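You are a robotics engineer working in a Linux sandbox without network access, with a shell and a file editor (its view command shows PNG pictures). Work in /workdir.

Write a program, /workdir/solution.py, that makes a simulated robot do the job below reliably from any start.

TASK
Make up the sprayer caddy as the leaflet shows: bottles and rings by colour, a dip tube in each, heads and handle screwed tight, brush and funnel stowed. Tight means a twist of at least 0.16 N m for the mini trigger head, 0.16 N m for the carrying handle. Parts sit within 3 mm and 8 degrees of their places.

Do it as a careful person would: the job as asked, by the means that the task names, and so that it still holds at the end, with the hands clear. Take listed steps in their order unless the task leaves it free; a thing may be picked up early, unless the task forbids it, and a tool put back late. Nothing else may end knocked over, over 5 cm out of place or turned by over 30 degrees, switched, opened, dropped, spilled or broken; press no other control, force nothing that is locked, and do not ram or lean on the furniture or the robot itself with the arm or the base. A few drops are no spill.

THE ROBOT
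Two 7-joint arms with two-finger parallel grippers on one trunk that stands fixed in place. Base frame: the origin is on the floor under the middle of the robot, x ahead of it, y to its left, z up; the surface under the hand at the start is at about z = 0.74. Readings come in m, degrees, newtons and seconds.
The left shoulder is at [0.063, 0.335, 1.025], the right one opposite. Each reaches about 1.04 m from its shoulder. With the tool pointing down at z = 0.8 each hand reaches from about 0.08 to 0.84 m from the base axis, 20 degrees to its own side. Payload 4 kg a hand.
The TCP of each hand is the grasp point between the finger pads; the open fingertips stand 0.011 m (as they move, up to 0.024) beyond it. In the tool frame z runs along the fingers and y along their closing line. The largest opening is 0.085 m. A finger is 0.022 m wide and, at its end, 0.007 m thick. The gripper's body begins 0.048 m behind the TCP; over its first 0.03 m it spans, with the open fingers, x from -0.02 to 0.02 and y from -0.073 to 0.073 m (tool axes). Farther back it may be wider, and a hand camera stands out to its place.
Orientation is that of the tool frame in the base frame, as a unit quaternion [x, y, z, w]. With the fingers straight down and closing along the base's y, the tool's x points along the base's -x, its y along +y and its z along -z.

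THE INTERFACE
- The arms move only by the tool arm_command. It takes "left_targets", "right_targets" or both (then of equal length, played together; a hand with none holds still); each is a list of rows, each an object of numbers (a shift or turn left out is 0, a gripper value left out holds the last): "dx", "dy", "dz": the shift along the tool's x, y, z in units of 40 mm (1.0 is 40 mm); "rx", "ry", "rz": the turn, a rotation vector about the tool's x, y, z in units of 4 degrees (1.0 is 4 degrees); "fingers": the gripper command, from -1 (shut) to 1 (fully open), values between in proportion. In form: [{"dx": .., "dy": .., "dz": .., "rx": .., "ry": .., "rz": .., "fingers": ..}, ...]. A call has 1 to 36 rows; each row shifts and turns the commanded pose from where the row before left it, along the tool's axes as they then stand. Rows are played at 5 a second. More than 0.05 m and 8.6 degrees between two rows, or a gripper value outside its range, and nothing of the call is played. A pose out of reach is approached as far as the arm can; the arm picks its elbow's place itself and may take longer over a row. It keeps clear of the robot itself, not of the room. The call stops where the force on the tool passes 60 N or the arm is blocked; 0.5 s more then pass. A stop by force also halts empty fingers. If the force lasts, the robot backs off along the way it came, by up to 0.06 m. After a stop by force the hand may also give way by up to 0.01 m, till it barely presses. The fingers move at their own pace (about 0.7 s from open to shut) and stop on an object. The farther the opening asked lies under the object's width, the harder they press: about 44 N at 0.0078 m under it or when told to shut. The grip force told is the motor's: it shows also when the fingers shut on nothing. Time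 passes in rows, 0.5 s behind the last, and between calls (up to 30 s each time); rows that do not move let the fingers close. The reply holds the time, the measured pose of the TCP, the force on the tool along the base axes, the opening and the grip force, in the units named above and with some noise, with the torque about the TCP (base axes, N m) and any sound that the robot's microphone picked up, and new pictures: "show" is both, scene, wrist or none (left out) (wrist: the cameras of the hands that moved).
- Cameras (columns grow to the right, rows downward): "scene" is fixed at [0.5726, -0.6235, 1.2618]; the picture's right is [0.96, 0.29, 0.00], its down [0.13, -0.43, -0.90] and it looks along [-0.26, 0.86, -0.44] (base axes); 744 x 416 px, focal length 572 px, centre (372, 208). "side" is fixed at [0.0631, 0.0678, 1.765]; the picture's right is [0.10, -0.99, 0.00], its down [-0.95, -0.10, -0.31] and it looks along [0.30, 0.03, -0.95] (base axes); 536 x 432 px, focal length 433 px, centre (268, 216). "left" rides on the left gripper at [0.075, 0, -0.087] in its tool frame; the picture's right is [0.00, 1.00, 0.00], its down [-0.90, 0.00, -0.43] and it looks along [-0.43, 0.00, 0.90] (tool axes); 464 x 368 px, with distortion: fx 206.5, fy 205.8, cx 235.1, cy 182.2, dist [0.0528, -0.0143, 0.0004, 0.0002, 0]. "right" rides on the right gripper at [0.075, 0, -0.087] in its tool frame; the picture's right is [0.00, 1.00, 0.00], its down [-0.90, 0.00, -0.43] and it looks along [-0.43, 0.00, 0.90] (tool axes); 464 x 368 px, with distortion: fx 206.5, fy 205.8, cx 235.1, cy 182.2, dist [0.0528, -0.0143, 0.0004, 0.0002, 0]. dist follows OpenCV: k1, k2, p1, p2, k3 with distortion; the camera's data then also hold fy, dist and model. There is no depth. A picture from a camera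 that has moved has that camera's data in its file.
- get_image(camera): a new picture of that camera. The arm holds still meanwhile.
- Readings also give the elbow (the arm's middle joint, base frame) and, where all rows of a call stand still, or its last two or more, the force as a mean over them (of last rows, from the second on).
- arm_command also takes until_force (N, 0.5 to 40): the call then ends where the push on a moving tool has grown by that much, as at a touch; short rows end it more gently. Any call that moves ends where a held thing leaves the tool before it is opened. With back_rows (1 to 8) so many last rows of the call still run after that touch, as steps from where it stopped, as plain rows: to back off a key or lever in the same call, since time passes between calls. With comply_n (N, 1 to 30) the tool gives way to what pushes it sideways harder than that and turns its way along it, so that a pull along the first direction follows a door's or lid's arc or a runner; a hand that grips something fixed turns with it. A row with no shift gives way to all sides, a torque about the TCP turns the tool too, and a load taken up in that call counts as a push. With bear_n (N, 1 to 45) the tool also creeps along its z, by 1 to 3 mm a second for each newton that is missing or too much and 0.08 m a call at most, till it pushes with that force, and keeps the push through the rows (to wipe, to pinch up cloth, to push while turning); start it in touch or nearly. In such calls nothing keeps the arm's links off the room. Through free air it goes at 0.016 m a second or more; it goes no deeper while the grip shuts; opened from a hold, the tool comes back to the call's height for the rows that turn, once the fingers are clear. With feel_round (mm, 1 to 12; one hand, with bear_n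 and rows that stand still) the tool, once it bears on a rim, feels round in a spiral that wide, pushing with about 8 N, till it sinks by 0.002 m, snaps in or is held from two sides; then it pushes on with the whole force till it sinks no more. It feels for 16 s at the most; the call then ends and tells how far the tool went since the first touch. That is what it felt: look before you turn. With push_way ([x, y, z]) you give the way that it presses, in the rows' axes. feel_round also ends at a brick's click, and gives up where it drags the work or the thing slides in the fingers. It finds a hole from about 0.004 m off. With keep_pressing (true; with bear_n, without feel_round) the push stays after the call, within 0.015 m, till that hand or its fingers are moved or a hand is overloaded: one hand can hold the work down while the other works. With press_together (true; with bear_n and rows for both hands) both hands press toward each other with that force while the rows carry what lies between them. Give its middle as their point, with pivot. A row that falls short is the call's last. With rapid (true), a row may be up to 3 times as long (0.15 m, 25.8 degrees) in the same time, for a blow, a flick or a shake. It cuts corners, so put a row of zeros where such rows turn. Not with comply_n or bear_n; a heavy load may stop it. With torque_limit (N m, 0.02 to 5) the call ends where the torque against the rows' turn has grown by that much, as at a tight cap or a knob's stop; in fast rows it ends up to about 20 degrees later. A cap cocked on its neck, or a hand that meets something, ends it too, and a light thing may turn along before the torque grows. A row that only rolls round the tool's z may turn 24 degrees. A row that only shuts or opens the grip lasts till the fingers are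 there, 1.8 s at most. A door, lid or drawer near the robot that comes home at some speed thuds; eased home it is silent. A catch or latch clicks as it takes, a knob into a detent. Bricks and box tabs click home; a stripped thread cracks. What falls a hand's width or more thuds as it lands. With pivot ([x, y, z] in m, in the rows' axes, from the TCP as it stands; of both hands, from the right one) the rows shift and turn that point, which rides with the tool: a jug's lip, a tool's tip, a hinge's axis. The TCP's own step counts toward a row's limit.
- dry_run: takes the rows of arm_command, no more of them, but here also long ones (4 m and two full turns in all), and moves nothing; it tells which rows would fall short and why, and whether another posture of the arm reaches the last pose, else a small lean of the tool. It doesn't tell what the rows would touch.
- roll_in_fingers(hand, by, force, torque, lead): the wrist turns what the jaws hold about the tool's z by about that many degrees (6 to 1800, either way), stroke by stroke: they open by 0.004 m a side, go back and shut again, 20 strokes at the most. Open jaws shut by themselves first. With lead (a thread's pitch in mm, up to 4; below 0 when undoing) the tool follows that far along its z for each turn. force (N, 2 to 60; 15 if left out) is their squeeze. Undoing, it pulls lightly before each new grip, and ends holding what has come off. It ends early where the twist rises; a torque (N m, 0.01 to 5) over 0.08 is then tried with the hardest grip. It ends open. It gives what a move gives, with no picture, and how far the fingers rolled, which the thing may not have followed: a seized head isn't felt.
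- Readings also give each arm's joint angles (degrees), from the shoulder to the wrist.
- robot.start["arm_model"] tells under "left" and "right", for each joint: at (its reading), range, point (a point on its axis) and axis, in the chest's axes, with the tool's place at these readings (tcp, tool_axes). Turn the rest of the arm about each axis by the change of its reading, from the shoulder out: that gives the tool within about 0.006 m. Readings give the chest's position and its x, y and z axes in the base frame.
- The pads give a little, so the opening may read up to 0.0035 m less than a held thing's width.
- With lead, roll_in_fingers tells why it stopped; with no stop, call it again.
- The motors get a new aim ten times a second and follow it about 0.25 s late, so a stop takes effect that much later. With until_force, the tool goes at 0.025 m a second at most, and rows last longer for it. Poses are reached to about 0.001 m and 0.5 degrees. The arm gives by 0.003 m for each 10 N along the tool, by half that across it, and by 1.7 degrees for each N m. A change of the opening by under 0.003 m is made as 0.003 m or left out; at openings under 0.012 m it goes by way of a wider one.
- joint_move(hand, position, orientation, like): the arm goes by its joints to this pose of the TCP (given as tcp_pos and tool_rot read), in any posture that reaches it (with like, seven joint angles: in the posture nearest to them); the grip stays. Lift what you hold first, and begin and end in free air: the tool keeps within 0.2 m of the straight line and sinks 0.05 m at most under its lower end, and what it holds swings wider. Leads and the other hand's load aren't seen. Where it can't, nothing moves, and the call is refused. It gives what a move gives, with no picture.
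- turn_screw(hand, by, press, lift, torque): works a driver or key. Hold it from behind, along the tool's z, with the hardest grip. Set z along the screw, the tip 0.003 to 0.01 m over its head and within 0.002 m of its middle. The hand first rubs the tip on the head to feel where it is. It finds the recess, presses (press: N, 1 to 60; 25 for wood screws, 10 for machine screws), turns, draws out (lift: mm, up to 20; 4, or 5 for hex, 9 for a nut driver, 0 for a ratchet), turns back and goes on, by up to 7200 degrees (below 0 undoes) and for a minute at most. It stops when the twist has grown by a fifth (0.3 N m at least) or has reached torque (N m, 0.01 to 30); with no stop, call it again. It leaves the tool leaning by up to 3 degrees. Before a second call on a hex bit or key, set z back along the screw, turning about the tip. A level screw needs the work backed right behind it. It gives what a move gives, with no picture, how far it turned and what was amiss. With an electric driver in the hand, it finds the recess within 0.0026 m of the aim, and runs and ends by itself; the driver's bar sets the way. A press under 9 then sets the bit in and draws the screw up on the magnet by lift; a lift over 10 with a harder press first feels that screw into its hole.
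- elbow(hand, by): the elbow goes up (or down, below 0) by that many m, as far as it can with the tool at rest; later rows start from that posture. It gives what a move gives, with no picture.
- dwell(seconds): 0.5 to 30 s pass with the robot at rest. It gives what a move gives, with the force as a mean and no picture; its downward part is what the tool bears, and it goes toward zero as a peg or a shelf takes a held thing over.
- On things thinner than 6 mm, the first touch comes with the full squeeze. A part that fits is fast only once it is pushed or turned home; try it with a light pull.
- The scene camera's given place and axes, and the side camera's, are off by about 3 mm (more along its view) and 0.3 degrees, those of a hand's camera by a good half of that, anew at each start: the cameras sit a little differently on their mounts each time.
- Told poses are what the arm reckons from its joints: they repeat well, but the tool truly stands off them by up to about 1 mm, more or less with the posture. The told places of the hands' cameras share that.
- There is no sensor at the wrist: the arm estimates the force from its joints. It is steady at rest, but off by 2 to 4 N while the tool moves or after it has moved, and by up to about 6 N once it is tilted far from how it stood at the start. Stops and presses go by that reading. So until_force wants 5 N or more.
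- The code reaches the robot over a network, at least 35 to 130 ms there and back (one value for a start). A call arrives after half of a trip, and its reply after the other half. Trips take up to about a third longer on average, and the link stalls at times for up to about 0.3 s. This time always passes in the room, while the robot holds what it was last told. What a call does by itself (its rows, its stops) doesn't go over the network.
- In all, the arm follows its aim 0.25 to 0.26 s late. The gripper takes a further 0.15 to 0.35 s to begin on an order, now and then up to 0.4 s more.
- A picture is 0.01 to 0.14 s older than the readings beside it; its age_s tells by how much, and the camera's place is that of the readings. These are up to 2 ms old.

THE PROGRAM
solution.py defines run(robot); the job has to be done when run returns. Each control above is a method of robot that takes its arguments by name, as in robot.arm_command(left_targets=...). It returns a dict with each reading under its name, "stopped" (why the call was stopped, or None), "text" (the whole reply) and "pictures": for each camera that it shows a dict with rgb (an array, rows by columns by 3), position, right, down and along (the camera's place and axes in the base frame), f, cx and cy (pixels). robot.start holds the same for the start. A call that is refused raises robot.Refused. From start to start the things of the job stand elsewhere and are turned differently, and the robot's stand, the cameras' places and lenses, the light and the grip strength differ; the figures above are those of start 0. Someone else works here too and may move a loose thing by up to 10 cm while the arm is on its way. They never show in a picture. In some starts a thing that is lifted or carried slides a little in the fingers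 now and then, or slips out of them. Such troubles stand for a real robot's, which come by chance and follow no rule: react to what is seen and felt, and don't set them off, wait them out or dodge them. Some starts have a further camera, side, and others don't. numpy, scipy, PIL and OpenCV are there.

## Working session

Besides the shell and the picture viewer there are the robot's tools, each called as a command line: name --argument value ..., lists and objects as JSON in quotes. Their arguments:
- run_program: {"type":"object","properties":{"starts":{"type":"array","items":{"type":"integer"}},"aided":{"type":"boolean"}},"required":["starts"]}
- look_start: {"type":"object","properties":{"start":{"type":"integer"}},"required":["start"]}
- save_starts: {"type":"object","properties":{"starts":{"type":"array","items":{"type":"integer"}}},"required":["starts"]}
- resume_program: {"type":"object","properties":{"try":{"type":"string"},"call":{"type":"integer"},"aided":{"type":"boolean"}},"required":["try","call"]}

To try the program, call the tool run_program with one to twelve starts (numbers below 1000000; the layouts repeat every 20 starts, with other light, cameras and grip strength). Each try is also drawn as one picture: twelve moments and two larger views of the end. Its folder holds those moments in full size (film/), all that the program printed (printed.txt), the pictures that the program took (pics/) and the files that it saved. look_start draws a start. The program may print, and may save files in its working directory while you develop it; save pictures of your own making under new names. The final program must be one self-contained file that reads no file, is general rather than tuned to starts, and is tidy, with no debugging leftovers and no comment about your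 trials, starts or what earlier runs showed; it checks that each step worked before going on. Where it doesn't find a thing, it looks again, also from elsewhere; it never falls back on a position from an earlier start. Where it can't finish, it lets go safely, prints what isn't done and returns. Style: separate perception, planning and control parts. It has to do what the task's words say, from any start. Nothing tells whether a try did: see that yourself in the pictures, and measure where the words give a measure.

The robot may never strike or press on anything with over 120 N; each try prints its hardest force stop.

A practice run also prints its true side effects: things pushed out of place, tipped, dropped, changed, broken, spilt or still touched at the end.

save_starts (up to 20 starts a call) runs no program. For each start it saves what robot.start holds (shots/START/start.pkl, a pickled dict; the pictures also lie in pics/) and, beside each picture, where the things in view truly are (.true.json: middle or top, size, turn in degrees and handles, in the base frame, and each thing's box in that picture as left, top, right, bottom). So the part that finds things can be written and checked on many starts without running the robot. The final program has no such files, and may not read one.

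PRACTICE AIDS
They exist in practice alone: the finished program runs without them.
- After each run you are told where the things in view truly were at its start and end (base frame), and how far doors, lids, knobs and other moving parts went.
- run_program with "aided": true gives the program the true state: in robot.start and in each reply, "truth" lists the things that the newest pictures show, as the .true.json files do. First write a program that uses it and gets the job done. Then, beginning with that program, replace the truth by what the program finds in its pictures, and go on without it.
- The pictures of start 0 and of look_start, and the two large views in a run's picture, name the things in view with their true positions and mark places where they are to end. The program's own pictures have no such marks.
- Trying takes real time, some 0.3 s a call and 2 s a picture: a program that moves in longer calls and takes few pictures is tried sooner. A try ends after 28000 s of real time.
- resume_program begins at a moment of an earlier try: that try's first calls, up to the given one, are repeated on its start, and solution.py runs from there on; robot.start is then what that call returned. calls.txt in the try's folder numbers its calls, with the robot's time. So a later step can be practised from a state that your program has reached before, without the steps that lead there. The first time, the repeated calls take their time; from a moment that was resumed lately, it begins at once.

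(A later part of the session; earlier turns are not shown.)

run_program --starts '[45,46,47,48,49,50,51,52,53,56]'

```text
start 45: the program ran to its end; ended at 1756 s after 1040 calls; force stops 0; side effects: none; picture: runs/032_start45/film.png
truly, at the start (base frame, m): sprayer caddy middle [0.538, 0.086, 0.765], turned -92.0 degrees; blue square bottle middle [0.454, 0.432, 0.79], turned 125.0 degrees; blue neck ring middle [0.41, 0.159, 0.744], turned 76.0 degrees; dip tube middle [0.61, -0.195, 0.799], turned 90.0 degrees; red square bottle middle [0.433, 0.268, 0.79], turned -62.0 degrees; red neck ring middle [0.483, 0.334, 0.744], turned 93.0 degrees; dip tube middle [0.574, -0.195, 0.799], turned 90.0 degrees; yellow square bottle middle [0.51, 0.223, 0.79], turned -113.0 degrees; yellow neck ring middle [0.393, 0.078, 0.744], turned 61.0 degrees; dip tube middle [0.538, -0.195, 0.799], turned 90.0 degrees; green square bottle middle [0.534, 0.403, 0.79], turned -50.0 degrees; green neck ring middle [0.338, 0.227, 0.744], turned 165.0 degrees; dip tube middle [0.502, -0.195, 0.799], turned 90.0 degrees; neck brush middle [0.462, -0.195, 0.798], turned 90.0 degrees; mini funnel middle [0.358, -0.233, 0.772], turned 94.0 degrees; mini trigger head middle [0.63, -0.101, 0.752], turned -171.0 degrees
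truly, at the end (base frame, m): sprayer caddy middle [0.54, 0.087, 0.765], turned -92.0 degrees; blue square bottle middle [0.591, 0.135, 0.796], turned 86.0 degrees; blue neck ring middle [0.592, 0.135, 0.828], turned 79.0 degrees; dip tube middle [0.591, 0.135, 0.812], turned 49.0 degrees; red square bottle middle [0.588, 0.035, 0.796], turned -94.0 degrees; red neck ring middle [0.588, 0.035, 0.828], turned 57.0 degrees; dip tube middle [0.589, 0.036, 0.812], turned 115.0 degrees; yellow square bottle middle [0.491, 0.138, 0.796], turned -94.0 degrees; yellow neck ring middle [0.492, 0.137, 0.828], turned 86.0 degrees; dip tube middle [0.491, 0.138, 0.812], turned 81.0 degrees; green square bottle middle [0.488, 0.038, 0.796], turned -94.0 degrees; green neck ring middle [0.489, 0.038, 0.828], turned 151.0 degrees; dip tube middle [0.488, 0.038, 0.812], turned 80.0 degrees; neck brush middle [0.606, 0.085, 0.796], turned 148.0 degrees; mini funnel middle [0.475, 0.088, 0.778], turned -12.0 degrees; mini trigger head middle [0.481, 0.031, 0.858], turned 47.0 degrees
739s Trouble: the head at the green pocket does not go in.
1595s Trouble: the funnel slipped out of the right hand.
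1756s The caddy is made up. 
sim 1756 cpu 121 real 3290 calls 1040 mem 186

start 46: the program ran to its end; ended at 1628 s after 951 calls; force stops 0; side effects: none; picture: runs/032_start46/film.png
truly, at the start (base frame, m): sprayer caddy middle [0.475, 0.1, 0.765], turned -90.0 degrees; blue square bottle middle [0.33, 0.39, 0.79], turned 85.0 degrees; blue neck ring middle [0.268, 0.126, 0.744], turned -78.0 degrees; dip tube middle [0.57, -0.202, 0.799], turned 89.0 degrees; red square bottle middle [0.408, 0.299, 0.79], turned 140.0 degrees; red neck ring middle [0.272, 0.291, 0.744], turned -74.0 degrees; dip tube middle [0.534, -0.202, 0.799], turned 89.0 degrees; yellow square bottle middle [0.516, 0.235, 0.79], turned 120.0 degrees; yellow neck ring middle [0.34, 0.113, 0.744], turned 106.0 degrees; dip tube middle [0.498, -0.201, 0.799], turned 89.0 degrees; green square bottle middle [0.442, 0.396, 0.79], turned 36.0 degrees; green neck ring middle [0.333, 0.236, 0.744], turned 101.0 degrees; dip tube middle [0.462, -0.2, 0.799], turned 89.0 degrees; neck brush middle [0.422, -0.2, 0.798], turned 89.0 degrees; mini funnel middle [0.357, -0.154, 0.772], turned 11.0 degrees; mini trigger head middle [0.502, -0.031, 0.756], turned 161.0 degrees
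truly, at the end (base frame, m): sprayer caddy middle [0.48, 0.105, 0.765], turned -94.0 degrees; blue square bottle middle [0.533, 0.151, 0.796], turned 84.0 degrees; blue neck ring middle [0.533, 0.151, 0.828], turned -108.0 degrees; dip tube middle [0.534, 0.151, 0.812], turned 78.0 degrees; red square bottle middle [0.527, 0.052, 0.796], turned 84.0 degrees; red neck ring middle [0.527, 0.051, 0.828], turned -116.0 degrees; dip tube middle [0.526, 0.052, 0.812], turned 114.0 degrees; yellow square bottle middle [0.434, 0.158, 0.796], turned 84.0 degrees; yellow neck ring middle [0.434, 0.159, 0.828], turned 88.0 degrees; dip tube middle [0.434, 0.158, 0.812], turned 83.0 degrees; green square bottle middle [0.427, 0.058, 0.796], turned -6.0 degrees; green neck ring middle [0.427, 0.058, 0.828], turned 78.0 degrees; dip tube middle [0.426, 0.058, 0.812], turned 119.0 degrees; neck brush middle [0.546, 0.101, 0.796], turned 124.0 degrees; mini funnel middle [0.417, 0.11, 0.778], turned 9.0 degrees; mini trigger head middle [0.529, 0.042, 0.859], turned 106.0 degrees
826s Not where it was: head.
1628s The caddy is made up. 
sim 1628 cpu 127 real 2969 calls 951 mem 194

start 47: the program ran to its end; ended at 1612 s after 933 calls; force stops 0; side effects: none; picture: runs/032_start47/film.png
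truly, at the start (base frame, m): sprayer caddy middle [0.565, 0.144, 0.765], turned -110.0 degrees; blue square bottle middle [0.471, 0.411, 0.79], turned -144.0 degrees; blue neck ring middle [0.349, 0.149, 0.744], turned -94.0 degrees; dip tube middle [0.584, -0.208, 0.799], turned 89.0 degrees; red square bottle middle [0.425, 0.312, 0.79], turned 88.0 degrees; red neck ring middle [0.382, 0.232, 0.744], turned 4.0 degrees; dip tube middle [0.548, -0.207, 0.799], turned 89.0 degrees; yellow square bottle middle [0.506, 0.307, 0.79], turned 34.0 degrees; yellow neck ring middle [0.399, 0.059, 0.744], turned 34.0 degrees; dip tube middle [0.512, -0.207, 0.799], turned 89.0 degrees; green square bottle middle [0.542, 0.434, 0.79], turned 17.0 degrees; green neck ring middle [0.407, 0.126, 0.744], turned 169.0 degrees; dip tube middle [0.476, -0.207, 0.799], turned 89.0 degrees; neck brush middle [0.436, -0.206, 0.798], turned 89.0 degrees; mini funnel middle [0.389, -0.163, 0.772], turned -103.0 degrees; mini trigger head middle [0.63, -0.027, 0.756], turned 180.0 degrees
truly, at the end (base frame, m): sprayer caddy middle [0.579, 0.144, 0.765], turned -122.0 degrees; blue square bottle middle [0.648, 0.16, 0.796], turned 146.0 degrees; blue neck ring middle [0.648, 0.159, 0.828], turned -85.0 degrees; dip tube middle [0.648, 0.159, 0.812], turned 115.0 degrees; red square bottle middle [0.595, 0.075, 0.796], turned 57.0 degrees; red neck ring middle [0.595, 0.074, 0.828], turned -53.0 degrees; dip tube middle [0.595, 0.074, 0.812], turned -155.0 degrees; yellow square bottle middle [0.562, 0.212, 0.796], turned -33.0 degrees; yellow neck ring middle [0.563, 0.212, 0.828], turned 61.0 degrees; dip tube middle [0.563, 0.212, 0.812], turned 93.0 degrees; green square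 bottle middle [0.51, 0.127, 0.796], turned -33.0 degrees; green neck ring middle [0.51, 0.126, 0.828], turned 137.0 degrees; dip tube middle [0.51, 0.127, 0.812], turned 175.0 degrees; neck brush middle [0.635, 0.109, 0.796], turned 108.0 degrees; mini funnel middle [0.524, 0.178, 0.778], turned -74.0 degrees; mini trigger head middle [0.565, 0.222, 0.858], turned -107.0 degrees
1612s The caddy is made up. 
sim 1612 cpu 126 real 2852 calls 933 mem 193

start 48: the program ran to its end; ended at 1598 s after 936 calls; force stops 0; side effects: none; picture: runs/032_start48/film.png
truly, at the start (base frame, m): sprayer caddy middle [0.551, 0.098, 0.765], turned -148.0 degrees; blue square bottle middle [0.339, 0.358, 0.79], turned 120.0 degrees; blue neck ring middle [0.37, 0.116, 0.744], turned 108.0 degrees; dip tube middle [0.61, -0.195, 0.799], turned 90.0 degrees; red square bottle middle [0.489, 0.319, 0.79], turned -97.0 degrees; red neck ring middle [0.365, 0.285, 0.744], turned 121.0 degrees; dip tube middle [0.574, -0.195, 0.799], turned 90.0 degrees; yellow square bottle middle [0.496, 0.259, 0.79], turned 92.0 degrees; yellow neck ring middle [0.327, 0.056, 0.744], turned 94.0 degrees; dip tube middle [0.538, -0.195, 0.799], turned 90.0 degrees; green square bottle middle [0.463, 0.411, 0.79], turned 153.0 degrees; green neck ring middle [0.314, 0.21, 0.744], turned -77.0 degrees; dip tube middle [0.502, -0.195, 0.799], turned 90.0 degrees; neck brush middle [0.462, -0.195, 0.798], turned 90.0 degrees; mini funnel middle [0.412, -0.195, 0.78], turned 90.0 degrees; mini trigger head middle [0.666, -0.078, 0.752], turned -114.0 degrees
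truly, at the end (base frame, m): sprayer caddy middle [0.552, 0.099, 0.765], turned -149.0 degrees; blue square bottle middle [0.621, 0.082, 0.796], turned 119.0 degrees; blue neck ring middle [0.621, 0.082, 0.828], turned 72.0 degrees; dip tube middle [0.62, 0.082, 0.812], turned 117.0 degrees; red square bottle middle [0.535, 0.03, 0.796], turned -151.0 degrees; red neck ring middle [0.535, 0.031, 0.828], turned 89.0 degrees; dip tube middle [0.535, 0.03, 0.812], turned 109.0 degrees; yellow square bottle middle [0.569, 0.168, 0.796], turned 119.0 degrees; yellow neck ring middle [0.569, 0.168, 0.828], turned 126.0 degrees; dip tube middle [0.57, 0.168, 0.812], turned 39.0 degrees; green square bottle middle [0.484, 0.116, 0.796], turned 119.0 degrees; green neck ring middle [0.484, 0.117, 0.828], turned -121.0 degrees; dip tube middle [0.484, 0.117, 0.812], turned 52.0 degrees; neck brush middle [0.586, 0.042, 0.796], turned 75.0 degrees; mini funnel middle [0.52, 0.154, 0.778], turned 149.0 degrees; mini trigger head middle [0.617, 0.092, 0.859], turned -69.0 degrees
1598s The caddy is made up. 
sim 1598 cpu 122 real 2978 calls 936 mem 185

start 49: the program ran to its end; ended at 1602 s after 961 calls; force stops 0; side effects: none; picture: runs/032_start49/film.png
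truly, at the start (base frame, m): sprayer caddy middle [0.475, 0.1, 0.765], turned -90.0 degrees; blue square bottle middle [0.394, 0.321, 0.79], turned 71.0 degrees; blue neck ring middle [0.317, 0.143, 0.744], turned -61.0 degrees; dip tube middle [0.557, -0.211, 0.799], turned 91.0 degrees; red square bottle middle [0.393, 0.24, 0.79], turned 155.0 degrees; red neck ring middle [0.319, 0.327, 0.744], turned 129.0 degrees; dip tube middle [0.521, -0.211, 0.799], turned 91.0 degrees; yellow square bottle middle [0.477, 0.287, 0.79], turned 19.0 degrees; yellow neck ring middle [0.284, -0.005, 0.744], turned -99.0 degrees; dip tube middle [0.485, -0.212, 0.799], turned 91.0 degrees; green square bottle middle [0.358, 0.393, 0.79], turned 10.0 degrees; green neck ring middle [0.232, 0.123, 0.744], turned -33.0 degrees; dip tube middle [0.449, -0.212, 0.799], turned 91.0 degrees; neck brush middle [0.409, -0.213, 0.798], turned 91.0 degrees; mini funnel middle [0.32, -0.186, 0.772], turned -24.0 degrees; mini trigger head middle [0.576, -0.04, 0.752], turned 115.0 degrees
truly, at the end (base frame, m): sprayer caddy middle [0.48, 0.105, 0.765], turned -96.0 degrees; blue square bottle middle [0.534, 0.15, 0.796], turned 82.0 degrees; blue neck ring middle [0.535, 0.15, 0.828], turned -92.0 degrees; dip tube middle [0.535, 0.149, 0.812], turned 154.0 degrees; red square bottle middle [0.525, 0.05, 0.796], turned 172.0 degrees; red neck ring middle [0.524, 0.05, 0.828], turned 124.0 degrees; dip tube middle [0.524, 0.05, 0.812], turned 106.0 degrees; yellow square bottle middle [0.435, 0.16, 0.796], turned -7.0 degrees; yellow neck ring middle [0.435, 0.16, 0.828], turned -71.0 degrees; dip tube middle [0.435, 0.16, 0.812], turned 117.0 degrees; green square bottle middle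 [0.425, 0.06, 0.796], turned -98.0 degrees; green neck ring middle [0.425, 0.059, 0.828], turned -68.0 degrees; dip tube middle [0.424, 0.059, 0.812], turned 125.0 degrees; neck brush middle [0.546, 0.098, 0.796], turned 115.0 degrees; mini funnel middle [0.416, 0.111, 0.778], turned -12.0 degrees; mini trigger head middle [0.529, 0.159, 0.859], turned -59.0 degrees
387s Trouble: the ring at the red pocket does not go in.
1133s Not where it was: head.
1138s Trouble: no free route for the right hand.
1602s The caddy is made up. 
sim 1602 cpu 132 real 2940 calls 961 mem 192

start 50: the program ran to its end; ended at 1952 s after 1144 calls; force stops 0; side effects: none; picture: runs/032_start50/film.png
truly, at the start (base frame, m): sprayer caddy middle [0.575, 0.1, 0.765], turned -90.0 degrees; blue square bottle middle [0.533, 0.426, 0.79], turned 89.0 degrees; blue neck ring middle [0.405, 0.065, 0.744], turned -57.0 degrees; dip tube middle [0.602, -0.188, 0.799], turned 90.0 degrees; red square bottle middle [0.446, 0.295, 0.79], turned 98.0 degrees; red neck ring middle [0.493, 0.366, 0.744], turned 179.0 degrees; dip tube middle [0.566, -0.188, 0.799], turned 90.0 degrees; yellow square bottle middle [0.594, 0.257, 0.79], turned -165.0 degrees; yellow neck ring middle [0.36, 0.13, 0.744], turned 27.0 degrees; dip tube middle [0.53, -0.188, 0.799], turned 90.0 degrees; green square bottle middle [0.605, 0.386, 0.79], turned 159.0 degrees; green neck ring middle [0.53, 0.266, 0.744], turned -19.0 degrees; dip tube middle [0.494, -0.187, 0.799], turned 90.0 degrees; neck brush middle [0.454, -0.187, 0.798], turned 90.0 degrees; mini funnel middle [0.404, -0.187, 0.78], turned 90.0 degrees; mini trigger head middle [0.638, -0.092, 0.764], turned -28.0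 degrees
truly, at the end (base frame, m): sprayer caddy middle [0.576, 0.101, 0.765], turned -90.0 degrees; blue square bottle middle [0.627, 0.15, 0.796], turned -93.0 degrees; blue neck ring middle [0.627, 0.151, 0.828], turned -25.0 degrees; dip tube middle [0.627, 0.151, 0.812], turned 95.0 degrees; red square bottle middle [0.626, 0.05, 0.796], turned 87.0 degrees; red neck ring middle [0.626, 0.051, 0.828], turned 138.0 degrees; dip tube middle [0.626, 0.051, 0.812], turned 105.0 degrees; yellow square bottle middle [0.527, 0.151, 0.796], turned 177.0 degrees; yellow neck ring middle [0.526, 0.15, 0.828], turned 5.0 degrees; dip tube middle [0.527, 0.151, 0.812], turned 143.0 degrees; green square bottle middle [0.526, 0.051, 0.796], turned 87.0 degrees; green neck ring middle [0.526, 0.051, 0.828], turned -15.0 degrees; dip tube middle [0.526, 0.051, 0.812], turned 162.0 degrees; neck brush middle [0.643, 0.101, 0.796], turned 119.0 degrees; mini funnel middle [0.513, 0.101, 0.778], turned 104.0 degrees; mini trigger head middle [0.53, 0.041, 0.858], turned 111.0 degrees
234s Trouble: the blue bottle slipped out of the left hand.
379s Trouble: the ring at the green pocket does not go in.
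387s Trouble: the green ring has tipped in the fingers.
909s Trouble: the head at the green pocket does not go in.
1040s Trouble: the right hand did not get hold of the head.
1663s Trouble: no free route for the left hand.
1952s The caddy is made up. 
sim 1952 cpu 132 real 3405 calls 1144 mem 196

start 51: the program ran to its end; ended at 1620 s after 962 calls; force stops 0; side effects: none; picture: runs/032_start51/film.png
truly, at the start (base frame, m): sprayer caddy middle [0.568, 0.109, 0.765], turned -89.0 degrees; blue square bottle middle [0.445, 0.375, 0.79], turned 66.0 degrees; blue neck ring middle [0.398, 0.111, 0.744], turned -164.0 degrees; dip tube middle [0.622, -0.191, 0.799], turned 86.0 degrees; red square bottle middle [0.516, 0.332, 0.79], turned 23.0 degrees; red neck ring middle [0.378, 0.253, 0.744], turned -151.0 degrees; dip tube middle [0.586, -0.189, 0.799], turned 86.0 degrees; yellow square bottle middle [0.681, 0.249, 0.79], turned -38.0 degrees; yellow neck ring middle [0.365, 0.002, 0.744], turned -165.0 degrees; dip tube middle [0.55, -0.187, 0.799], turned 86.0 degrees; green square bottle middle [0.586, 0.271, 0.79], turned 15.0 degrees; green neck ring middle [0.51, 0.265, 0.744], turned 123.0 degrees; dip tube middle [0.514, -0.184, 0.799], turned 86.0 degrees; neck brush middle [0.474, -0.182, 0.798], turned 86.0 degrees; mini funnel middle [0.403, -0.217, 0.772], turned 4.0 degrees; mini trigger head middle [0.663, -0.046, 0.752], turned -89.0 degrees
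truly, at the end (base frame, m): sprayer caddy middle [0.579, 0.117, 0.765], turned -98.0 degrees; blue square bottle middle [0.636, 0.16, 0.796], turned -10.0 degrees; blue neck ring middle [0.637, 0.16, 0.828], turned -162.0 degrees; dip tube middle [0.636, 0.16, 0.812], turned 93.0 degrees; red square bottle middle [0.622, 0.061, 0.796], turned -10.0 degrees; red neck ring middle [0.623, 0.06, 0.828], turned -178.0 degrees; dip tube middle [0.623, 0.06, 0.812], turned 88.0 degrees; yellow square bottle middle [0.536, 0.173, 0.796], turned -100.0 degrees; yellow neck ring middle [0.536, 0.173, 0.828], turned -147.0 degrees; dip tube middle [0.537, 0.173, 0.812], turned 155.0 degrees; green square bottle middle [0.523, 0.074, 0.796], turned -10.0 degrees; green neck ring middle [0.523, 0.073, 0.828], turned 96.0 degrees; dip tube middle [0.522, 0.074, 0.812], turned 151.0 degrees; neck brush middle [0.645, 0.108, 0.796], turned 137.0 degrees; mini funnel middle [0.516, 0.126, 0.778], turned 38.0 degrees; mini trigger head middle [0.518, 0.065, 0.858], turned 63.0 degrees
782s Not where it was: head.
1620s The caddy is made up. 
sim 1620 cpu 122 real 2919 calls 962 mem 193

start 52: the program ran to its end; ended at 1650 s after 959 calls; force stops 0; side effects: none; picture: runs/032_start52/film.png
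truly, at the start (base frame, m): sprayer caddy middle [0.502, 0.089, 0.765], turned -96.0 degrees; blue square bottle middle [0.324, 0.333, 0.79], turned 4.0 degrees; blue neck ring middle [0.317, 0.118, 0.744], turned 150.0 degrees; dip tube middle [0.508, -0.202, 0.799], turned 93.0 degrees; red square bottle middle [0.381, 0.262, 0.79], turned 79.0 degrees; red neck ring middle [0.328, 0.182, 0.744], turned -3.0 degrees; dip tube middle [0.473, -0.204, 0.799], turned 93.0 degrees; yellow square bottle middle [0.487, 0.237, 0.79], turned -59.0 degrees; yellow neck ring middle [0.327, 0.039, 0.744], turned -138.0 degrees; dip tube middle [0.437, -0.205, 0.799], turned 93.0 degrees; green square bottle middle [0.433, 0.41, 0.79], turned 150.0 degrees; green neck ring middle [0.238, 0.037, 0.744], turned 60.0 degrees; dip tube middle [0.401, -0.207, 0.799], turned 93.0 degrees; neck brush middle [0.361, -0.209, 0.798], turned 93.0 degrees; mini funnel middle [0.311, -0.211, 0.78], turned 93.0 degrees; mini trigger head middle [0.579, -0.046, 0.752], turned 77.0 degrees
truly, at the end (base frame, m): sprayer caddy middle [0.504, 0.089, 0.765], turned -98.0 degrees; blue square bottle middle [0.56, 0.132, 0.796], turned -10.0 degrees; blue neck ring middle [0.56, 0.131, 0.828], turned 126.0 degrees; dip tube middle [0.561, 0.132, 0.812], turned 152.0 degrees; red square bottle middle [0.547, 0.033, 0.796], turned 80.0 degrees; red neck ring middle [0.547, 0.033, 0.828], turned -26.0 degrees; dip tube middle [0.547, 0.033, 0.812], turned 159.0 degrees; yellow square bottle middle [0.461, 0.145, 0.796], turned -100.0 degrees; yellow neck ring middle [0.461, 0.145, 0.828], turned -149.0 degrees; dip tube middle [0.461, 0.144, 0.812], turned 119.0 degrees; green square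 bottle middle [0.448, 0.046, 0.796], turned 80.0 degrees; green neck ring middle [0.447, 0.046, 0.828], turned 30.0 degrees; dip tube middle [0.448, 0.045, 0.812], turned 105.0 degrees; neck brush middle [0.569, 0.08, 0.796], turned 108.0 degrees; mini funnel middle [0.44, 0.097, 0.778], turned 32.0 degrees; mini trigger head middle [0.549, 0.023, 0.859], turned 103.0 degrees
638s Not where it was: head.
1650s The caddy is made up. 
sim 1650 cpu 134 real 2972 calls 959 mem 192

start 53: the program ran to its end; ended at 1745 s after 1035 calls; force stops 0; side effects: none; picture: runs/032_start53/film.png
truly, at the start (base frame, m): sprayer caddy middle [0.533, 0.06, 0.765], turned 92.0 degrees; blue square bottle middle [0.4, 0.348, 0.79], turned 137.0 degrees; blue neck ring middle [0.306, 0.071, 0.744], turned 58.0 degrees; dip tube middle [0.56, -0.195, 0.799], turned 90.0 degrees; red square bottle middle [0.394, 0.24, 0.79], turned 115.0 degrees; red neck ring middle [0.298, 0.309, 0.744], turned -118.0 degrees; dip tube middle [0.524, -0.195, 0.799], turned 90.0 degrees; yellow square bottle middle [0.489, 0.199, 0.79], turned -91.0 degrees; yellow neck ring middle [0.395, 0.083, 0.744], turned -158.0 degrees; dip tube middle [0.488, -0.195, 0.799], turned 90.0 degrees; green square bottle middle [0.474, 0.344, 0.79], turned -84.0 degrees; green neck ring middle [0.275, 0.2, 0.744], turned -100.0 degrees; dip tube middle [0.452, -0.195, 0.799], turned 90.0 degrees; neck brush middle [0.412, -0.195, 0.798], turned 90.0 degrees; mini funnel middle [0.362, -0.195, 0.78], turned 90.0 degrees; mini trigger head middle [0.632, -0.151, 0.752], turned 175.0 degrees
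truly, at the end (base frame, m): sprayer caddy middle [0.544, 0.068, 0.765], turned 85.0 degrees; blue square bottle middle [0.49, 0.022, 0.796], turned 83.0 degrees; blue neck ring middle [0.49, 0.022, 0.828], turned 76.0 degrees; dip tube middle [0.49, 0.021, 0.812], turned 105.0 degrees; red square bottle middle [0.498, 0.122, 0.796], turned 82.0 degrees; red neck ring middle [0.498, 0.122, 0.828], turned -145.0 degrees; dip tube middle [0.498, 0.122, 0.812], turned 102.0 degrees; yellow square bottle middle [0.589, 0.014, 0.796], turned -97.0 degrees; yellow neck ring middle [0.589, 0.014, 0.828], turned -151.0 degrees; dip tube middle [0.589, 0.014, 0.812], turned 99.0 degrees; green square bottle middle [0.598, 0.113, 0.796], turned -97.0 degrees; green neck ring middle [0.598, 0.113, 0.828], turned -132.0 degrees; dip tube middle [0.598, 0.113, 0.812], turned -159.0 degrees; neck brush middle [0.478, 0.073, 0.796], turned 56.0 degrees; mini funnel middle [0.607, 0.062, 0.778], turned 75.0 degrees; mini trigger head middle [0.585, 0.004, 0.858], turned 66.0 degrees
420s Trouble: the right hand did not get hold of the blue ring.
1010s Trouble: the head at the yellow pocket does not sit as it should.
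1358s Trouble: no way to take and fit the head at the yellow pocket.
1378s Trouble: no way to take and fit the head at the yellow pocket.
1384s Trouble: no way to take and fit the head at the yellow pocket.
1389s Trouble: no way to take and fit the head at the yellow pocket.
1393s Trouble: no way to take and fit the head at the yellow pocket.
1398s Trouble: no way to take and fit the head at the yellow pocket.
1402s Trouble: no way to take and fit the head at the yellow pocket.
1665s Trouble: the funnel does not go in.
1745s Not done: head at the yellow pocket. 
sim 1745 cpu 149 real 3086 calls 1035 mem 187

start 56: the program ran to its end; ended at 1757 s after 1042 calls; force stops 0; side effects: none; picture: runs/032_start56/film.png
truly, at the start (base frame, m): sprayer caddy middle [0.564, 0.218, 0.765], turned -74.0 degrees; blue square bottle middle [0.358, 0.49, 0.79], turned 89.0 degrees; blue neck ring middle [0.389, 0.203, 0.744], turned 154.0 degrees; dip tube middle [0.652, -0.102, 0.799], turned 89.0 degrees; red square bottle middle [0.434, 0.498, 0.79], turned 3.0 degrees; red neck ring middle [0.333, 0.385, 0.744], turned 64.0 degrees; dip tube middle [0.616, -0.101, 0.799], turned 89.0 degrees; yellow square bottle middle [0.488, 0.393, 0.79], turned 20.0 degrees; yellow neck ring middle [0.398, 0.131, 0.744], turned 170.0 degrees; dip tube middle [0.58, -0.1, 0.799], turned 89.0 degrees; green square bottle middle [0.572, 0.414, 0.79], turned 29.0 degrees; green neck ring middle [0.32, 0.269, 0.744], turned 137.0 degrees; dip tube middle [0.545, -0.099, 0.799], turned 89.0 degrees; neck brush middle [0.505, -0.098, 0.798], turned 89.0 degrees; mini funnel middle [0.455, -0.097, 0.78], turned 89.0 degrees; mini trigger head middle [0.656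, 0.024, 0.752], turned -62.0 degrees
truly, at the end (base frame, m): sprayer caddy middle [0.573, 0.225, 0.765], turned -81.0 degrees; blue square bottle middle [0.614, 0.282, 0.796], turned -174.0 degrees; blue neck ring middle [0.615, 0.282, 0.828], turned 158.0 degrees; dip tube middle [0.614, 0.283, 0.812], turned 103.0 degrees; red square bottle middle [0.63, 0.183, 0.796], turned -83.0 degrees; red neck ring middle [0.63, 0.183, 0.828], turned 20.0 degrees; dip tube middle [0.63, 0.184, 0.812], turned 114.0 degrees; yellow square bottle middle [0.515, 0.266, 0.796], turned 7.0 degrees; yellow neck ring middle [0.515, 0.266, 0.828], turned -172.0 degrees; dip tube middle [0.515, 0.266, 0.812], turned 124.0 degrees; green square bottle middle [0.531, 0.167, 0.796], turned 7.0 degrees; green neck ring middle [0.531, 0.168, 0.828], turned 122.0 degrees; dip tube middle [0.531, 0.168, 0.812], turned 100.0 degrees; neck brush middle [0.638, 0.235, 0.796], turned 134.0 degrees; mini funnel middle [0.509, 0.214, 0.778], turned 123.0 degrees; mini trigger head middle [0.614, 0.292, 0.858], turned -88.0 degrees
232s Trouble: the blue bottle slipped out of the left hand.
997s Trouble: the left hand does not see the head where it is held out.
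1206s Trouble: the head slipped out of the left hand.
1757s The caddy is made up. 
sim 1757 cpu 134 real 3142 calls 1042 mem 197
```

```bash
cd /workdir; ls runs | tail -12; for d in runs/032_start*; do echo "== $d"; grep -h " tight \|leant\|REFUSED joint" $d/log.txt | cut -c1-200; done
```

```text
031_start43
031_start44
032_start45
032_start46
032_start47
032_start48
032_start49
032_start50
032_start51
032_start52
032_start53
032_start56
== runs/032_start45
833s c533 u74  tight head from 95 turned 749 spin -44
996s c620 u80  tight head from -55 turned 746 spin 170
1150s c702 u87  tight head from 125 turned 738 spin -3
1229s c748 u92 REFUSED joint_move it found no way there; nothing moved
1378s c827 u97  tight head from -55 turned 745 spin 170
1559s c919 u103  tight handle from 15 turned 1085 spin 10
== runs/032_start46
684s c440 u78 REFUSED joint_move it found no way there; nothing moved
806s c509 u82  tight head from -160 turned 721 spin 89
987s c604 u90  tight head from 125 turned 721 spin 13
1053s c642 u96 REFUSED joint_move it found no way there; nothing moved
1062s c644 u96 REFUSED joint_move it found no way there; nothing moved
1066s c646 u96 REFUSED joint_move it found no way there; nothing moved
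1168s c701 u102  tight head from -10 turned 753 spin -153
1302s c769 u106  tight head from -55 turned 724 spin -169
1491s c862 u114  tight handle from -165 turned 1080 spin -166
== runs/032_start47
792s c485 u83  tight head from 140 turned 721 spin 29
970s c585 u89  tight head from 35 turned 753 spin -168
1148s c679 u96  tight head from 140 turned 753 spin -4
1271s c738 u102  tight head from -25 turned 716 spin -131
1506s c861 u114  tight handle from -165 turned 1088 spin -173
== runs/032_start48
692s c445 u76 REFUSED joint_move it found no way there; nothing moved
790s c493 u79  tight head from -130 turned 739 spin 101
931s c569 u86  tight head from 15 turned 717 spin -102
1084s c648 u91  tight head from 65 turned 741 spin -66
1249s c736 u100  tight head from 5 turned 718 spin -103
1476s c853 u108  tight handle from -165 turned 1085 spin -170
== runs/032_start49
808s c528 u84  tight head from -160 turned 749 spin 60
964s c613 u92  tight head from -45 turned 749 spin 166
1112s c693 u98  tight head from 125 turned 722 spin 14
1305s c799 u112  tight head from -40 turned 717 spin -147
1487s c892 u120  tight handle from 15 turned 1084 spin 11
== runs/032_start50
299s c188 u44 REFUSED joint_move it found no way there; nothing moved
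304s c190 u44 REFUSED joint_move it found no way there; nothing moved
838s c543 u79 REFUSED joint_move it found no way there; nothing moved
1003s c644 u83  tight head from 155 turned 745 spin 19
1166s c736 u92  tight head from 125 turned 717 spin 18
1211s c758 u98 REFUSED joint_move it found no way there; nothing moved
1381s c835 u104  tight head from -55 turned 753 spin 162
1489s c898 u110 REFUSED joint_move it found no way there; nothing moved
1499s c900 u110 REFUSED joint_move it found no way there; nothing moved
1628s c972 u113  tight head from 20 turned 745 spin -116
1698s c1014 u118 REFUSED joint_move it found no way there; nothing moved
1706s c1016 u118 REFUSED joint_move it found no way there; nothing moved
1839s c1072 u122  tight handle from 15 turned 1081 spin 14
== runs/032_start51
758s c487 u75  tight head from 110 turned 742 spin -22
965s c607 u85  tight head from 125 turned 753 spin -18
1102s c682 u91  tight head from -40 turned 745 spin -175
1274s c771 u99  tight head from -20 turned 745 spin -175
1316s c796 u103 REFUSED joint_move it found no way there; nothing moved
1502s c881 u111  tight handle from -165 turned 1083 spin -168
== runs/032_start52
792s c490 u87  tight head from -40 turned 749 spin -180
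984s c599 u94  tight head from 125 turned 717 spin 18
1132s c679 u102  tight head from -40 turned 749 spin -179
1343s c792 u115  tight head from -160 turned 749 spin 61
1533s c886 u123  tight handle from -165 turned 1081 spin -165
== runs/032_start53
829s c513 u79  tight head from 125 turned 741 spin -6
992s c600 u87  tight head from -70 turned 749 spin 151
1147s c691 u96  tight head from 125 turned 721 spin 14
1352s c800 u107  tight head from 20 turned 721 spin -91
1586s c920 u135  tight handle from -165 turned 1081 spin -166
== runs/032_start56
300s c187 u46 REFUSED joint_move it found no way there; nothing moved
780s c498 u77  tight head from 110 turned 725 spin -5
946s c592 u84  tight head from -55 turned 745 spin 170
1034s c642 u91 REFUSED joint_move it found no way there; nothing moved
1034s c643 u91 REFUSED joint_move it found no way there; nothing moved
1144s c693 u95  tight head from 125 turned 721 spin 14
1408s c854 u110  tight head from -55 turned 745 spin 170
1650s c972 u125  tight handle from -165 turned 1084 spin -169
```

```bash
cd /workdir; wc -l src/*.py; cat dev/sum.sh; cat dev/h.py
```

```text
   103 src/a_geometry.py
   180 src/b1_solids.py
   265 src/b2_parts.py
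   290 src/c1_vision.py
   316 src/c2_find.py
   306 src/c3_scene.py
   103 src/d_arm.py
   206 src/e1_space.py
    91 src/e2_grasps.py
   302 src/e3_plan.py
   113 src/f1_body.py
   128 src/f2_moves.py
   405 src/f3_skills.py
   200 src/g_job.py
  3008 total
#!/bin/bash
# sum.sh RUN FROM TO [width]: main events between two sim times
awk -v a=${2:-0} -v b=${3:-99999} '{t=$1+0} t>=a && t<=b' /workdir/runs/$1/log.txt | grep -v '    \. ' | grep -v '   \. ' | grep -E "${5:-PRINT|TAKE|FIT|DONE| in:|HUNT|SETDOWN|HANDOVER|PUTAWAY|RETIGHT| load|inspect| tight|offered|search|False|Error|REFUSED}" | cut -c1-${4:-170}
# ---- development harness ----
import sys,time,pickle,os,traceback,builtins,resource
np.set_printoptions(precision=4,suppress=True,linewidth=200,legacy='1.25')
D=dict(calls=0,pics=0,t=0,job=None,truth=[],n=0); LOG=open('log.txt','w',buffering=1); VIEWS=open('views.pkl','wb'); T0=time.time()
def log(*a): builtins.print(f"{D['t']:.0f}s c{D['calls']} u{time.process_time():.0f}",*a,file=LOG)
SHORT=[]
class Abort(BaseException): pass
def print(*a):
    e=sys.exc_info()[1]
    if e and not isinstance(e,(Trouble,Moved)): log(traceback.format_exc()); SHORT.append(traceback.format_exc()[-500:])
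    log('PRINT',*a); SHORT.append(f"{D['t']:.0f}s "+' '.join(map(str,a))[:150])
    if len(SHORT)>=globals().get('MAXT',99): raise Abort()
class Proxy:
    def __init__(s,r): s.r=r; s.start=r.start; s.Refused=r.Refused
    def __getattr__(s,n):
        def f(**k):
            try: r=getattr(s.r,n)(**k)
            except s.Refused as e: log('REFUSED',n,str(e)[:200]); raise
            finally: D['calls']+=1
            D['t']=r.get('time_s',D['t'])
            if r.get('truth'): t=r['truth']; D['truth']=t['things'] if isinstance(t,dict) else t
            if n=='get_image': D['pics']+=1
            else:
                h=k.get('hand') or ('left' if 'left_targets' in k else 'right'); rows=k.get(h+'_targets',[])
                extra=[l[:160] for l in r['text'].split('\n') if not l.startswith(('left_','right_','chest','time_s')) and not any(w in l for w in('joints allow','stops so far','hardest press of'))]
                log('   .',n[:5],h[0],len(rows),{a:b for a,b in k.items() if a in('until_force','bear_n','torque_limit')} or '',np.array(r[h+'_tcp_pos']),'F',r[h+'_force'],'Mz',r[h+'_torque'][2],'w',r[h+'_opening'],r[h+'_grasp_force'],'q',np.round(r[h+'_joint angles']).astype(int),*extra)
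            return r
        return f
def dump_things(): return [(t.kind,t.pose.copy(),t.colour,t.hand) for t in D['job'].scene.things]
def picture(tag,view,things,others):
    os.makedirs('ov',exist_ok=True); t=things[0]; c=carry(view.placed(t),t.shape.centre); u,d=view.project(c); r=max(28,min(200,1.5*t.shape.radius*view.focal[0]/max(d,.03))); k=300/(2*r)
    im=cv2.warpAffine(view.rgb,np.array([[k,0,150-k*u[0]],[0,k,150-k*u[1]]]),(300,300),flags=cv2.INTER_CUBIC)
    for t in things:
        for p in visible_edges(view,t,others,step=max(1.5,5/k))[1]: cv2.circle(im,tuple(np.round(((p-u)*k+150)*16).astype(int)),12,(255,0,255),-1,cv2.LINE_AA,4)
    D['n']+=1; cv2.putText(im,f"{D['n']} {tag}",(3,14),0,.45,(255,255,0),1); cv2.imwrite(f"ov/{D['n']:03d}.jpg",im[...,::-1]); return f"ov{D['n']}"
def wrap_method(cls,name,after=None,before=None):
    f=getattr(cls,name)
    def g(self,*a,**k):
        b=before(self,*a,**k) if before else None
        r=f(self,*a,**k)
        if after: after(self,r,b,*a,**k)
        return r
    setattr(cls,name,g)
def dp(A,B): return f"d{((B[:3,3]-A[:3,3])*1000).round(1)} r{np.degrees(rotation_vector(B[:3,:3]@A[:3,:3].T)).round(1)}"
def terr(thing,P):
    c=carry(P,thing.shape.centre); k=[t for t in D['truth'] if thing.kind in t['name'] and (not thing.colour or thing.colour in t['name'])]
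    k=min(k,key=lambda t:np.linalg.norm(np.array(t['centre'])-c),default=None)
    return '' if k is None or np.linalg.norm(k['centre']-c)>.05 else f"truth-est {((k['centre']-c)*1000).round(1)} tilt {k.get('tilt')}"
def sg(s): return f"m{s.match:.2f} s{s.support:.2f}"
def _view(self,r,b,camera,pic):
    r.index=D['pics']; pickle.dump((r.index,camera,{k:v for k,v in pic.items() if k!='rgb'},cv2.imencode('.png',r.rgb)[1],self.mounts.get(camera,np.eye(4)),r.tools,r.openings,r.table_colour,dump_things() if D['job'] else []),VIEWS); VIEWS.flush()
wrap_method(Body,'view',_view)
wrap_method(Body,'calibrate',lambda s,r,b,h,v:log('calib',h,(r[:3,3]*1000).round(2)))
_search=search
def search(views,known,thing,*a,**k):
    r=_search(views,known,thing,*a,**k); v=min(views,key=lambda v:np.linalg.norm(v.project(r.thing.centre)[0]-[232,150])+1e3*(v.hand is None))
    log('search',r.thing.name,sg(r),r.credible,r.edges,r.thing.centre,f'tilt {angle_between(r.thing.pose[:3,2],Z):.0f}',terr(r.thing,r.thing.pose),picture('find '+sg(r),v,[r.thing],known)); return r
_examine=examine
def examine(*a,**k): D['last']=r=_examine(*a,**k); return r
_judge=judge
def judge(*a):
    last=D['last']; r=_judge(*a); D['judged']=r
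    if r.thing.hand is None: D['last']=last; r.in_sight and r.support<.4 and log(' latest',r.thing.name,sg(r))
    return r
_polish=polish
def polish(*a,**k): D['last']=r=_polish(*a,**k); return r
wrap_method(Scene,'recheck',lambda s,r,b,t,v,near:log(' recheck',t.name,r,sg(D['last']),dp(b,t.pose),terr(t,t.pose),f'v{v[-1].index}',picture('re '+sg(D['last']),v[-1],[t],s.things) if (not r or t is D.get('target')) else ''),lambda s,t,v,near:t.pose.copy())
wrap_method(Scene,'measure_load',lambda s,r,b,t,v,h:log(' load',t.name,sg(r),dp(b[0],r.thing.pose),(t.pose[:3,3]*1000).round(1),terr(t,v.placed(t)),f'v{v.index}','SLID'*(h.pose is not b[0]),f'px{v.shift(t.at(b[1],t.hand),t):.1f}',picture('load '+sg(r),v,[r.thing],s.others(t))),lambda s,t,v,h:(h.pose,t.pose.copy()))
wrap_method(Scene,'measure_offered',lambda s,r,b,t,v,o:log(' offered',t.name,sg(r),dp(t.pose,r.thing.pose),f'v{v[-1].index}',picture('offer '+sg(r),v[-1],[r.thing],s.others(t))))
wrap_method(Scene,'aim',lambda s,r,b,slot,v:log(' aim',r[:3,3],dp(s.seat(slot),r),v and picture('aim',v[-1],[x.part for x in s.slots[::-1] if x.pocket==slot.pocket and x.part and slot.kind in ON_BOTTLE] or [s.one('caddy')],s.things)))
wrap_method(Scene,'inspect',lambda s,r,b,slot,v:log(' inspect',slot.name,r,sg(D['last']),dp(slot.part.pose,D['last'].thing.pose),terr(slot.part,slot.part.pose),f'v{v[-1].index}',picture('insp '+sg(D['last']),v[-1],[D['last'].thing],s.others(slot.part))))
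wrap_method(Hands,'put_away',None,lambda s,p:log('PUTAWAY',p.name))
wrap_method(Hands,'go_on',None,lambda s,slot:log('RETIGHTEN',slot.name))
def sd(st): return f"{st.hand} tilt {angle_between(st.tool[:3,2],-Z):.0f} w{st.grasp.width/MM:.0f} at {st.tool[:3,3]} cost {st.cost:.2f} open {st.opening:.3f} rise {st.rise:.3f}"
wrap_method(Hands,'take',None,lambda s,p,st,lr:(D.update(target=p),log('TAKE',p.name,sd(st),lr)))
wrap_method(Hands,'hand_over',None,lambda s,p,m:log('HANDOVER',p.name,m.taker,m.place[:3,3],f'{m.cost:.2f}'))
wrap_method(Hands,'set_down',None,lambda s,p,st:log('SETDOWN',p.name,sd(st)))
wrap_method(Hands,'fit',lambda s,r,b,p,slot,st:(log('DONE',slot.name),checkpoint()),lambda s,p,slot,st:log('FIT',slot.name,sd(st)))
wrap_method(Hands,'press_in',lambda s,r,b,p,slot,st:log(' in:',slot.kind,r,'calls',D['calls']-b,dp(st.tool,s.body.tool(st.hand)),'seat',st.place[:3,3]),lambda *a:D['calls'])
wrap_method(Hands,'tighten',lambda s,r,b,slot,*a:log(' tight',slot.kind,f'from {b:.0f} turned {slot.wound:.0f} spin {wrap(slot.spin):.0f}'),lambda s,slot,*a:slot.spin)
wrap_method(Hands,'wind',lambda s,r,b,slot,h,*a,**k:log(f'  wind {slot.wound:.1f} twist {s.body.twist(h)} w{s.body.opening(h)}'))
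wrap_method(Body,'track',None,lambda s,h,g,*a:log('    . off',((s.tool(h)[:3,3]-g[:3,3])*1000).round(1)) if gap(s.tool(h),g)>.0012 else 0)
wrap_method(Job,'hunt',lambda s,r,b,*a:log('HUNT',*a,s.wanted(*a)))
wrap_method(Hands,'has_caught',lambda s,r,b,*a:log(' CAUGHT',r))
wrap_method(Hands,'start_thread',lambda s,r,b,slot,h,a:log(' THREAD',r,f'sunk {(b-s.body.tool(h)[2,3])*1000:.1f} wound {slot.wound:.0f}'),lambda s,slot,h,a:s.body.tool(h)[2,3])
if globals().get('WITNESS'): wrap_method(Hands,'press_in',None,lambda s,p,slot,st:slot.kind in WITNESS and log(' witness',slot.kind,f"v{s.body.look('scene').index}"))
if globals().get('PULL'): wrap_method(Hands,'start_thread',lambda s,r,b,slot,h,a:r and slot.pocket in PULL and s.has_caught(slot,h))
wrap_method(Scene,'register',lambda s,r,b,v:log(' register',r,sg(D['last']),((v.pose[:3,3]-b[:3,3])*1000).round(1)),lambda s,v:v.pose.copy())
wrap_method(Scene,'cross_check',lambda s,r,b,t,o,a,h:log(' cross',t.name,t.pose is not b,sg(D['last']),D['last'].edges,dp(a.tools[t.hand]@b,a.tools[t.hand]@D['last'].thing.pose),f'v{o.index} v{a.index}',picture('cross '+sg(D['last']),a,[D['last'].thing],s.others(t))),lambda s,t,*a:t.pose)
def checkpoint():
    j=D['job']; sc=j.scene; os.makedirs('cp',exist_ok=True)
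    pickle.dump(dict(things=dump_things(),slots=[(sc.things.index(x.part) if x.part else None,x.spin,x.done) for x in sc.slots],wall=sc.bench.wall,edge=sc.bench.edge,mounts=j.body.mounts,colours=j.body.table_colours,start={k:v for k,v in D['start'].items() if k not in('pictures','truth')},calls=D['calls']),open(f"cp/{D['calls']}.pkl",'wb')); log('CHECKPOINT',D['calls'])
wrap_method(Job,'survey',lambda s,r,b:(log('SURVEYED wall',s.scene.bench,len(s.scene.things)),checkpoint()))
def run(robot):
    cv2.setNumThreads(1); p=Proxy(robot); D['start']=robot.start; cp=None
    log('cameras',list(robot.start['pictures']))
    if globals().get('NOSIDE'): robot.start['pictures'].pop('side',None)
    if RESUME:
        cp=pickle.load(open(f'/workdir/runs/{RESUME[0]}/cp/{RESUME[1]}.pkl','rb')); D['start']=p.start=cp['start']; D['calls']=cp['calls']
    try:
        D['job']=j=Job(p)
        if cp:
            j.body.readings=robot.start; j.body.aims={h:j.body.tool(h) for h in HANDS}; sc=j.scene; sc.bench=Bench(cp['wall'],cp.get('edge')); sc.things=[make(k,P,c) for k,P,c,h in cp['things']]; j.body.mounts=cp['mounts']; j.body.table_colours=cp['colours']; j.survey=lambda:None
            for x,(i,spin,done) in zip(sc.slots,cp['slots']): x.part=None if i is None else sc.things[i]; x.spin=spin; x.done=done; x.wound=x.fit.winding*done
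        if 'ONLY0' in globals(): globals()['ONLY']=ONLY0(j)
        for x in j.scene.slots:
            if not ONLY(x): x.failures=99
        if 'setup' in globals(): setup(j)
        j.run()
    except Abort: pass
    except Exception: log(traceback.format_exc()); SHORT.append(traceback.format_exc()[-900:])
    builtins.print('\n'.join(SHORT[-14:]),f"\nsim {D['t']:.0f} cpu {time.process_time():.0f} real {time.time()-T0:.0f} calls {D['calls']} mem {resource.getrusage(0).ru_maxrss//1024}")
```

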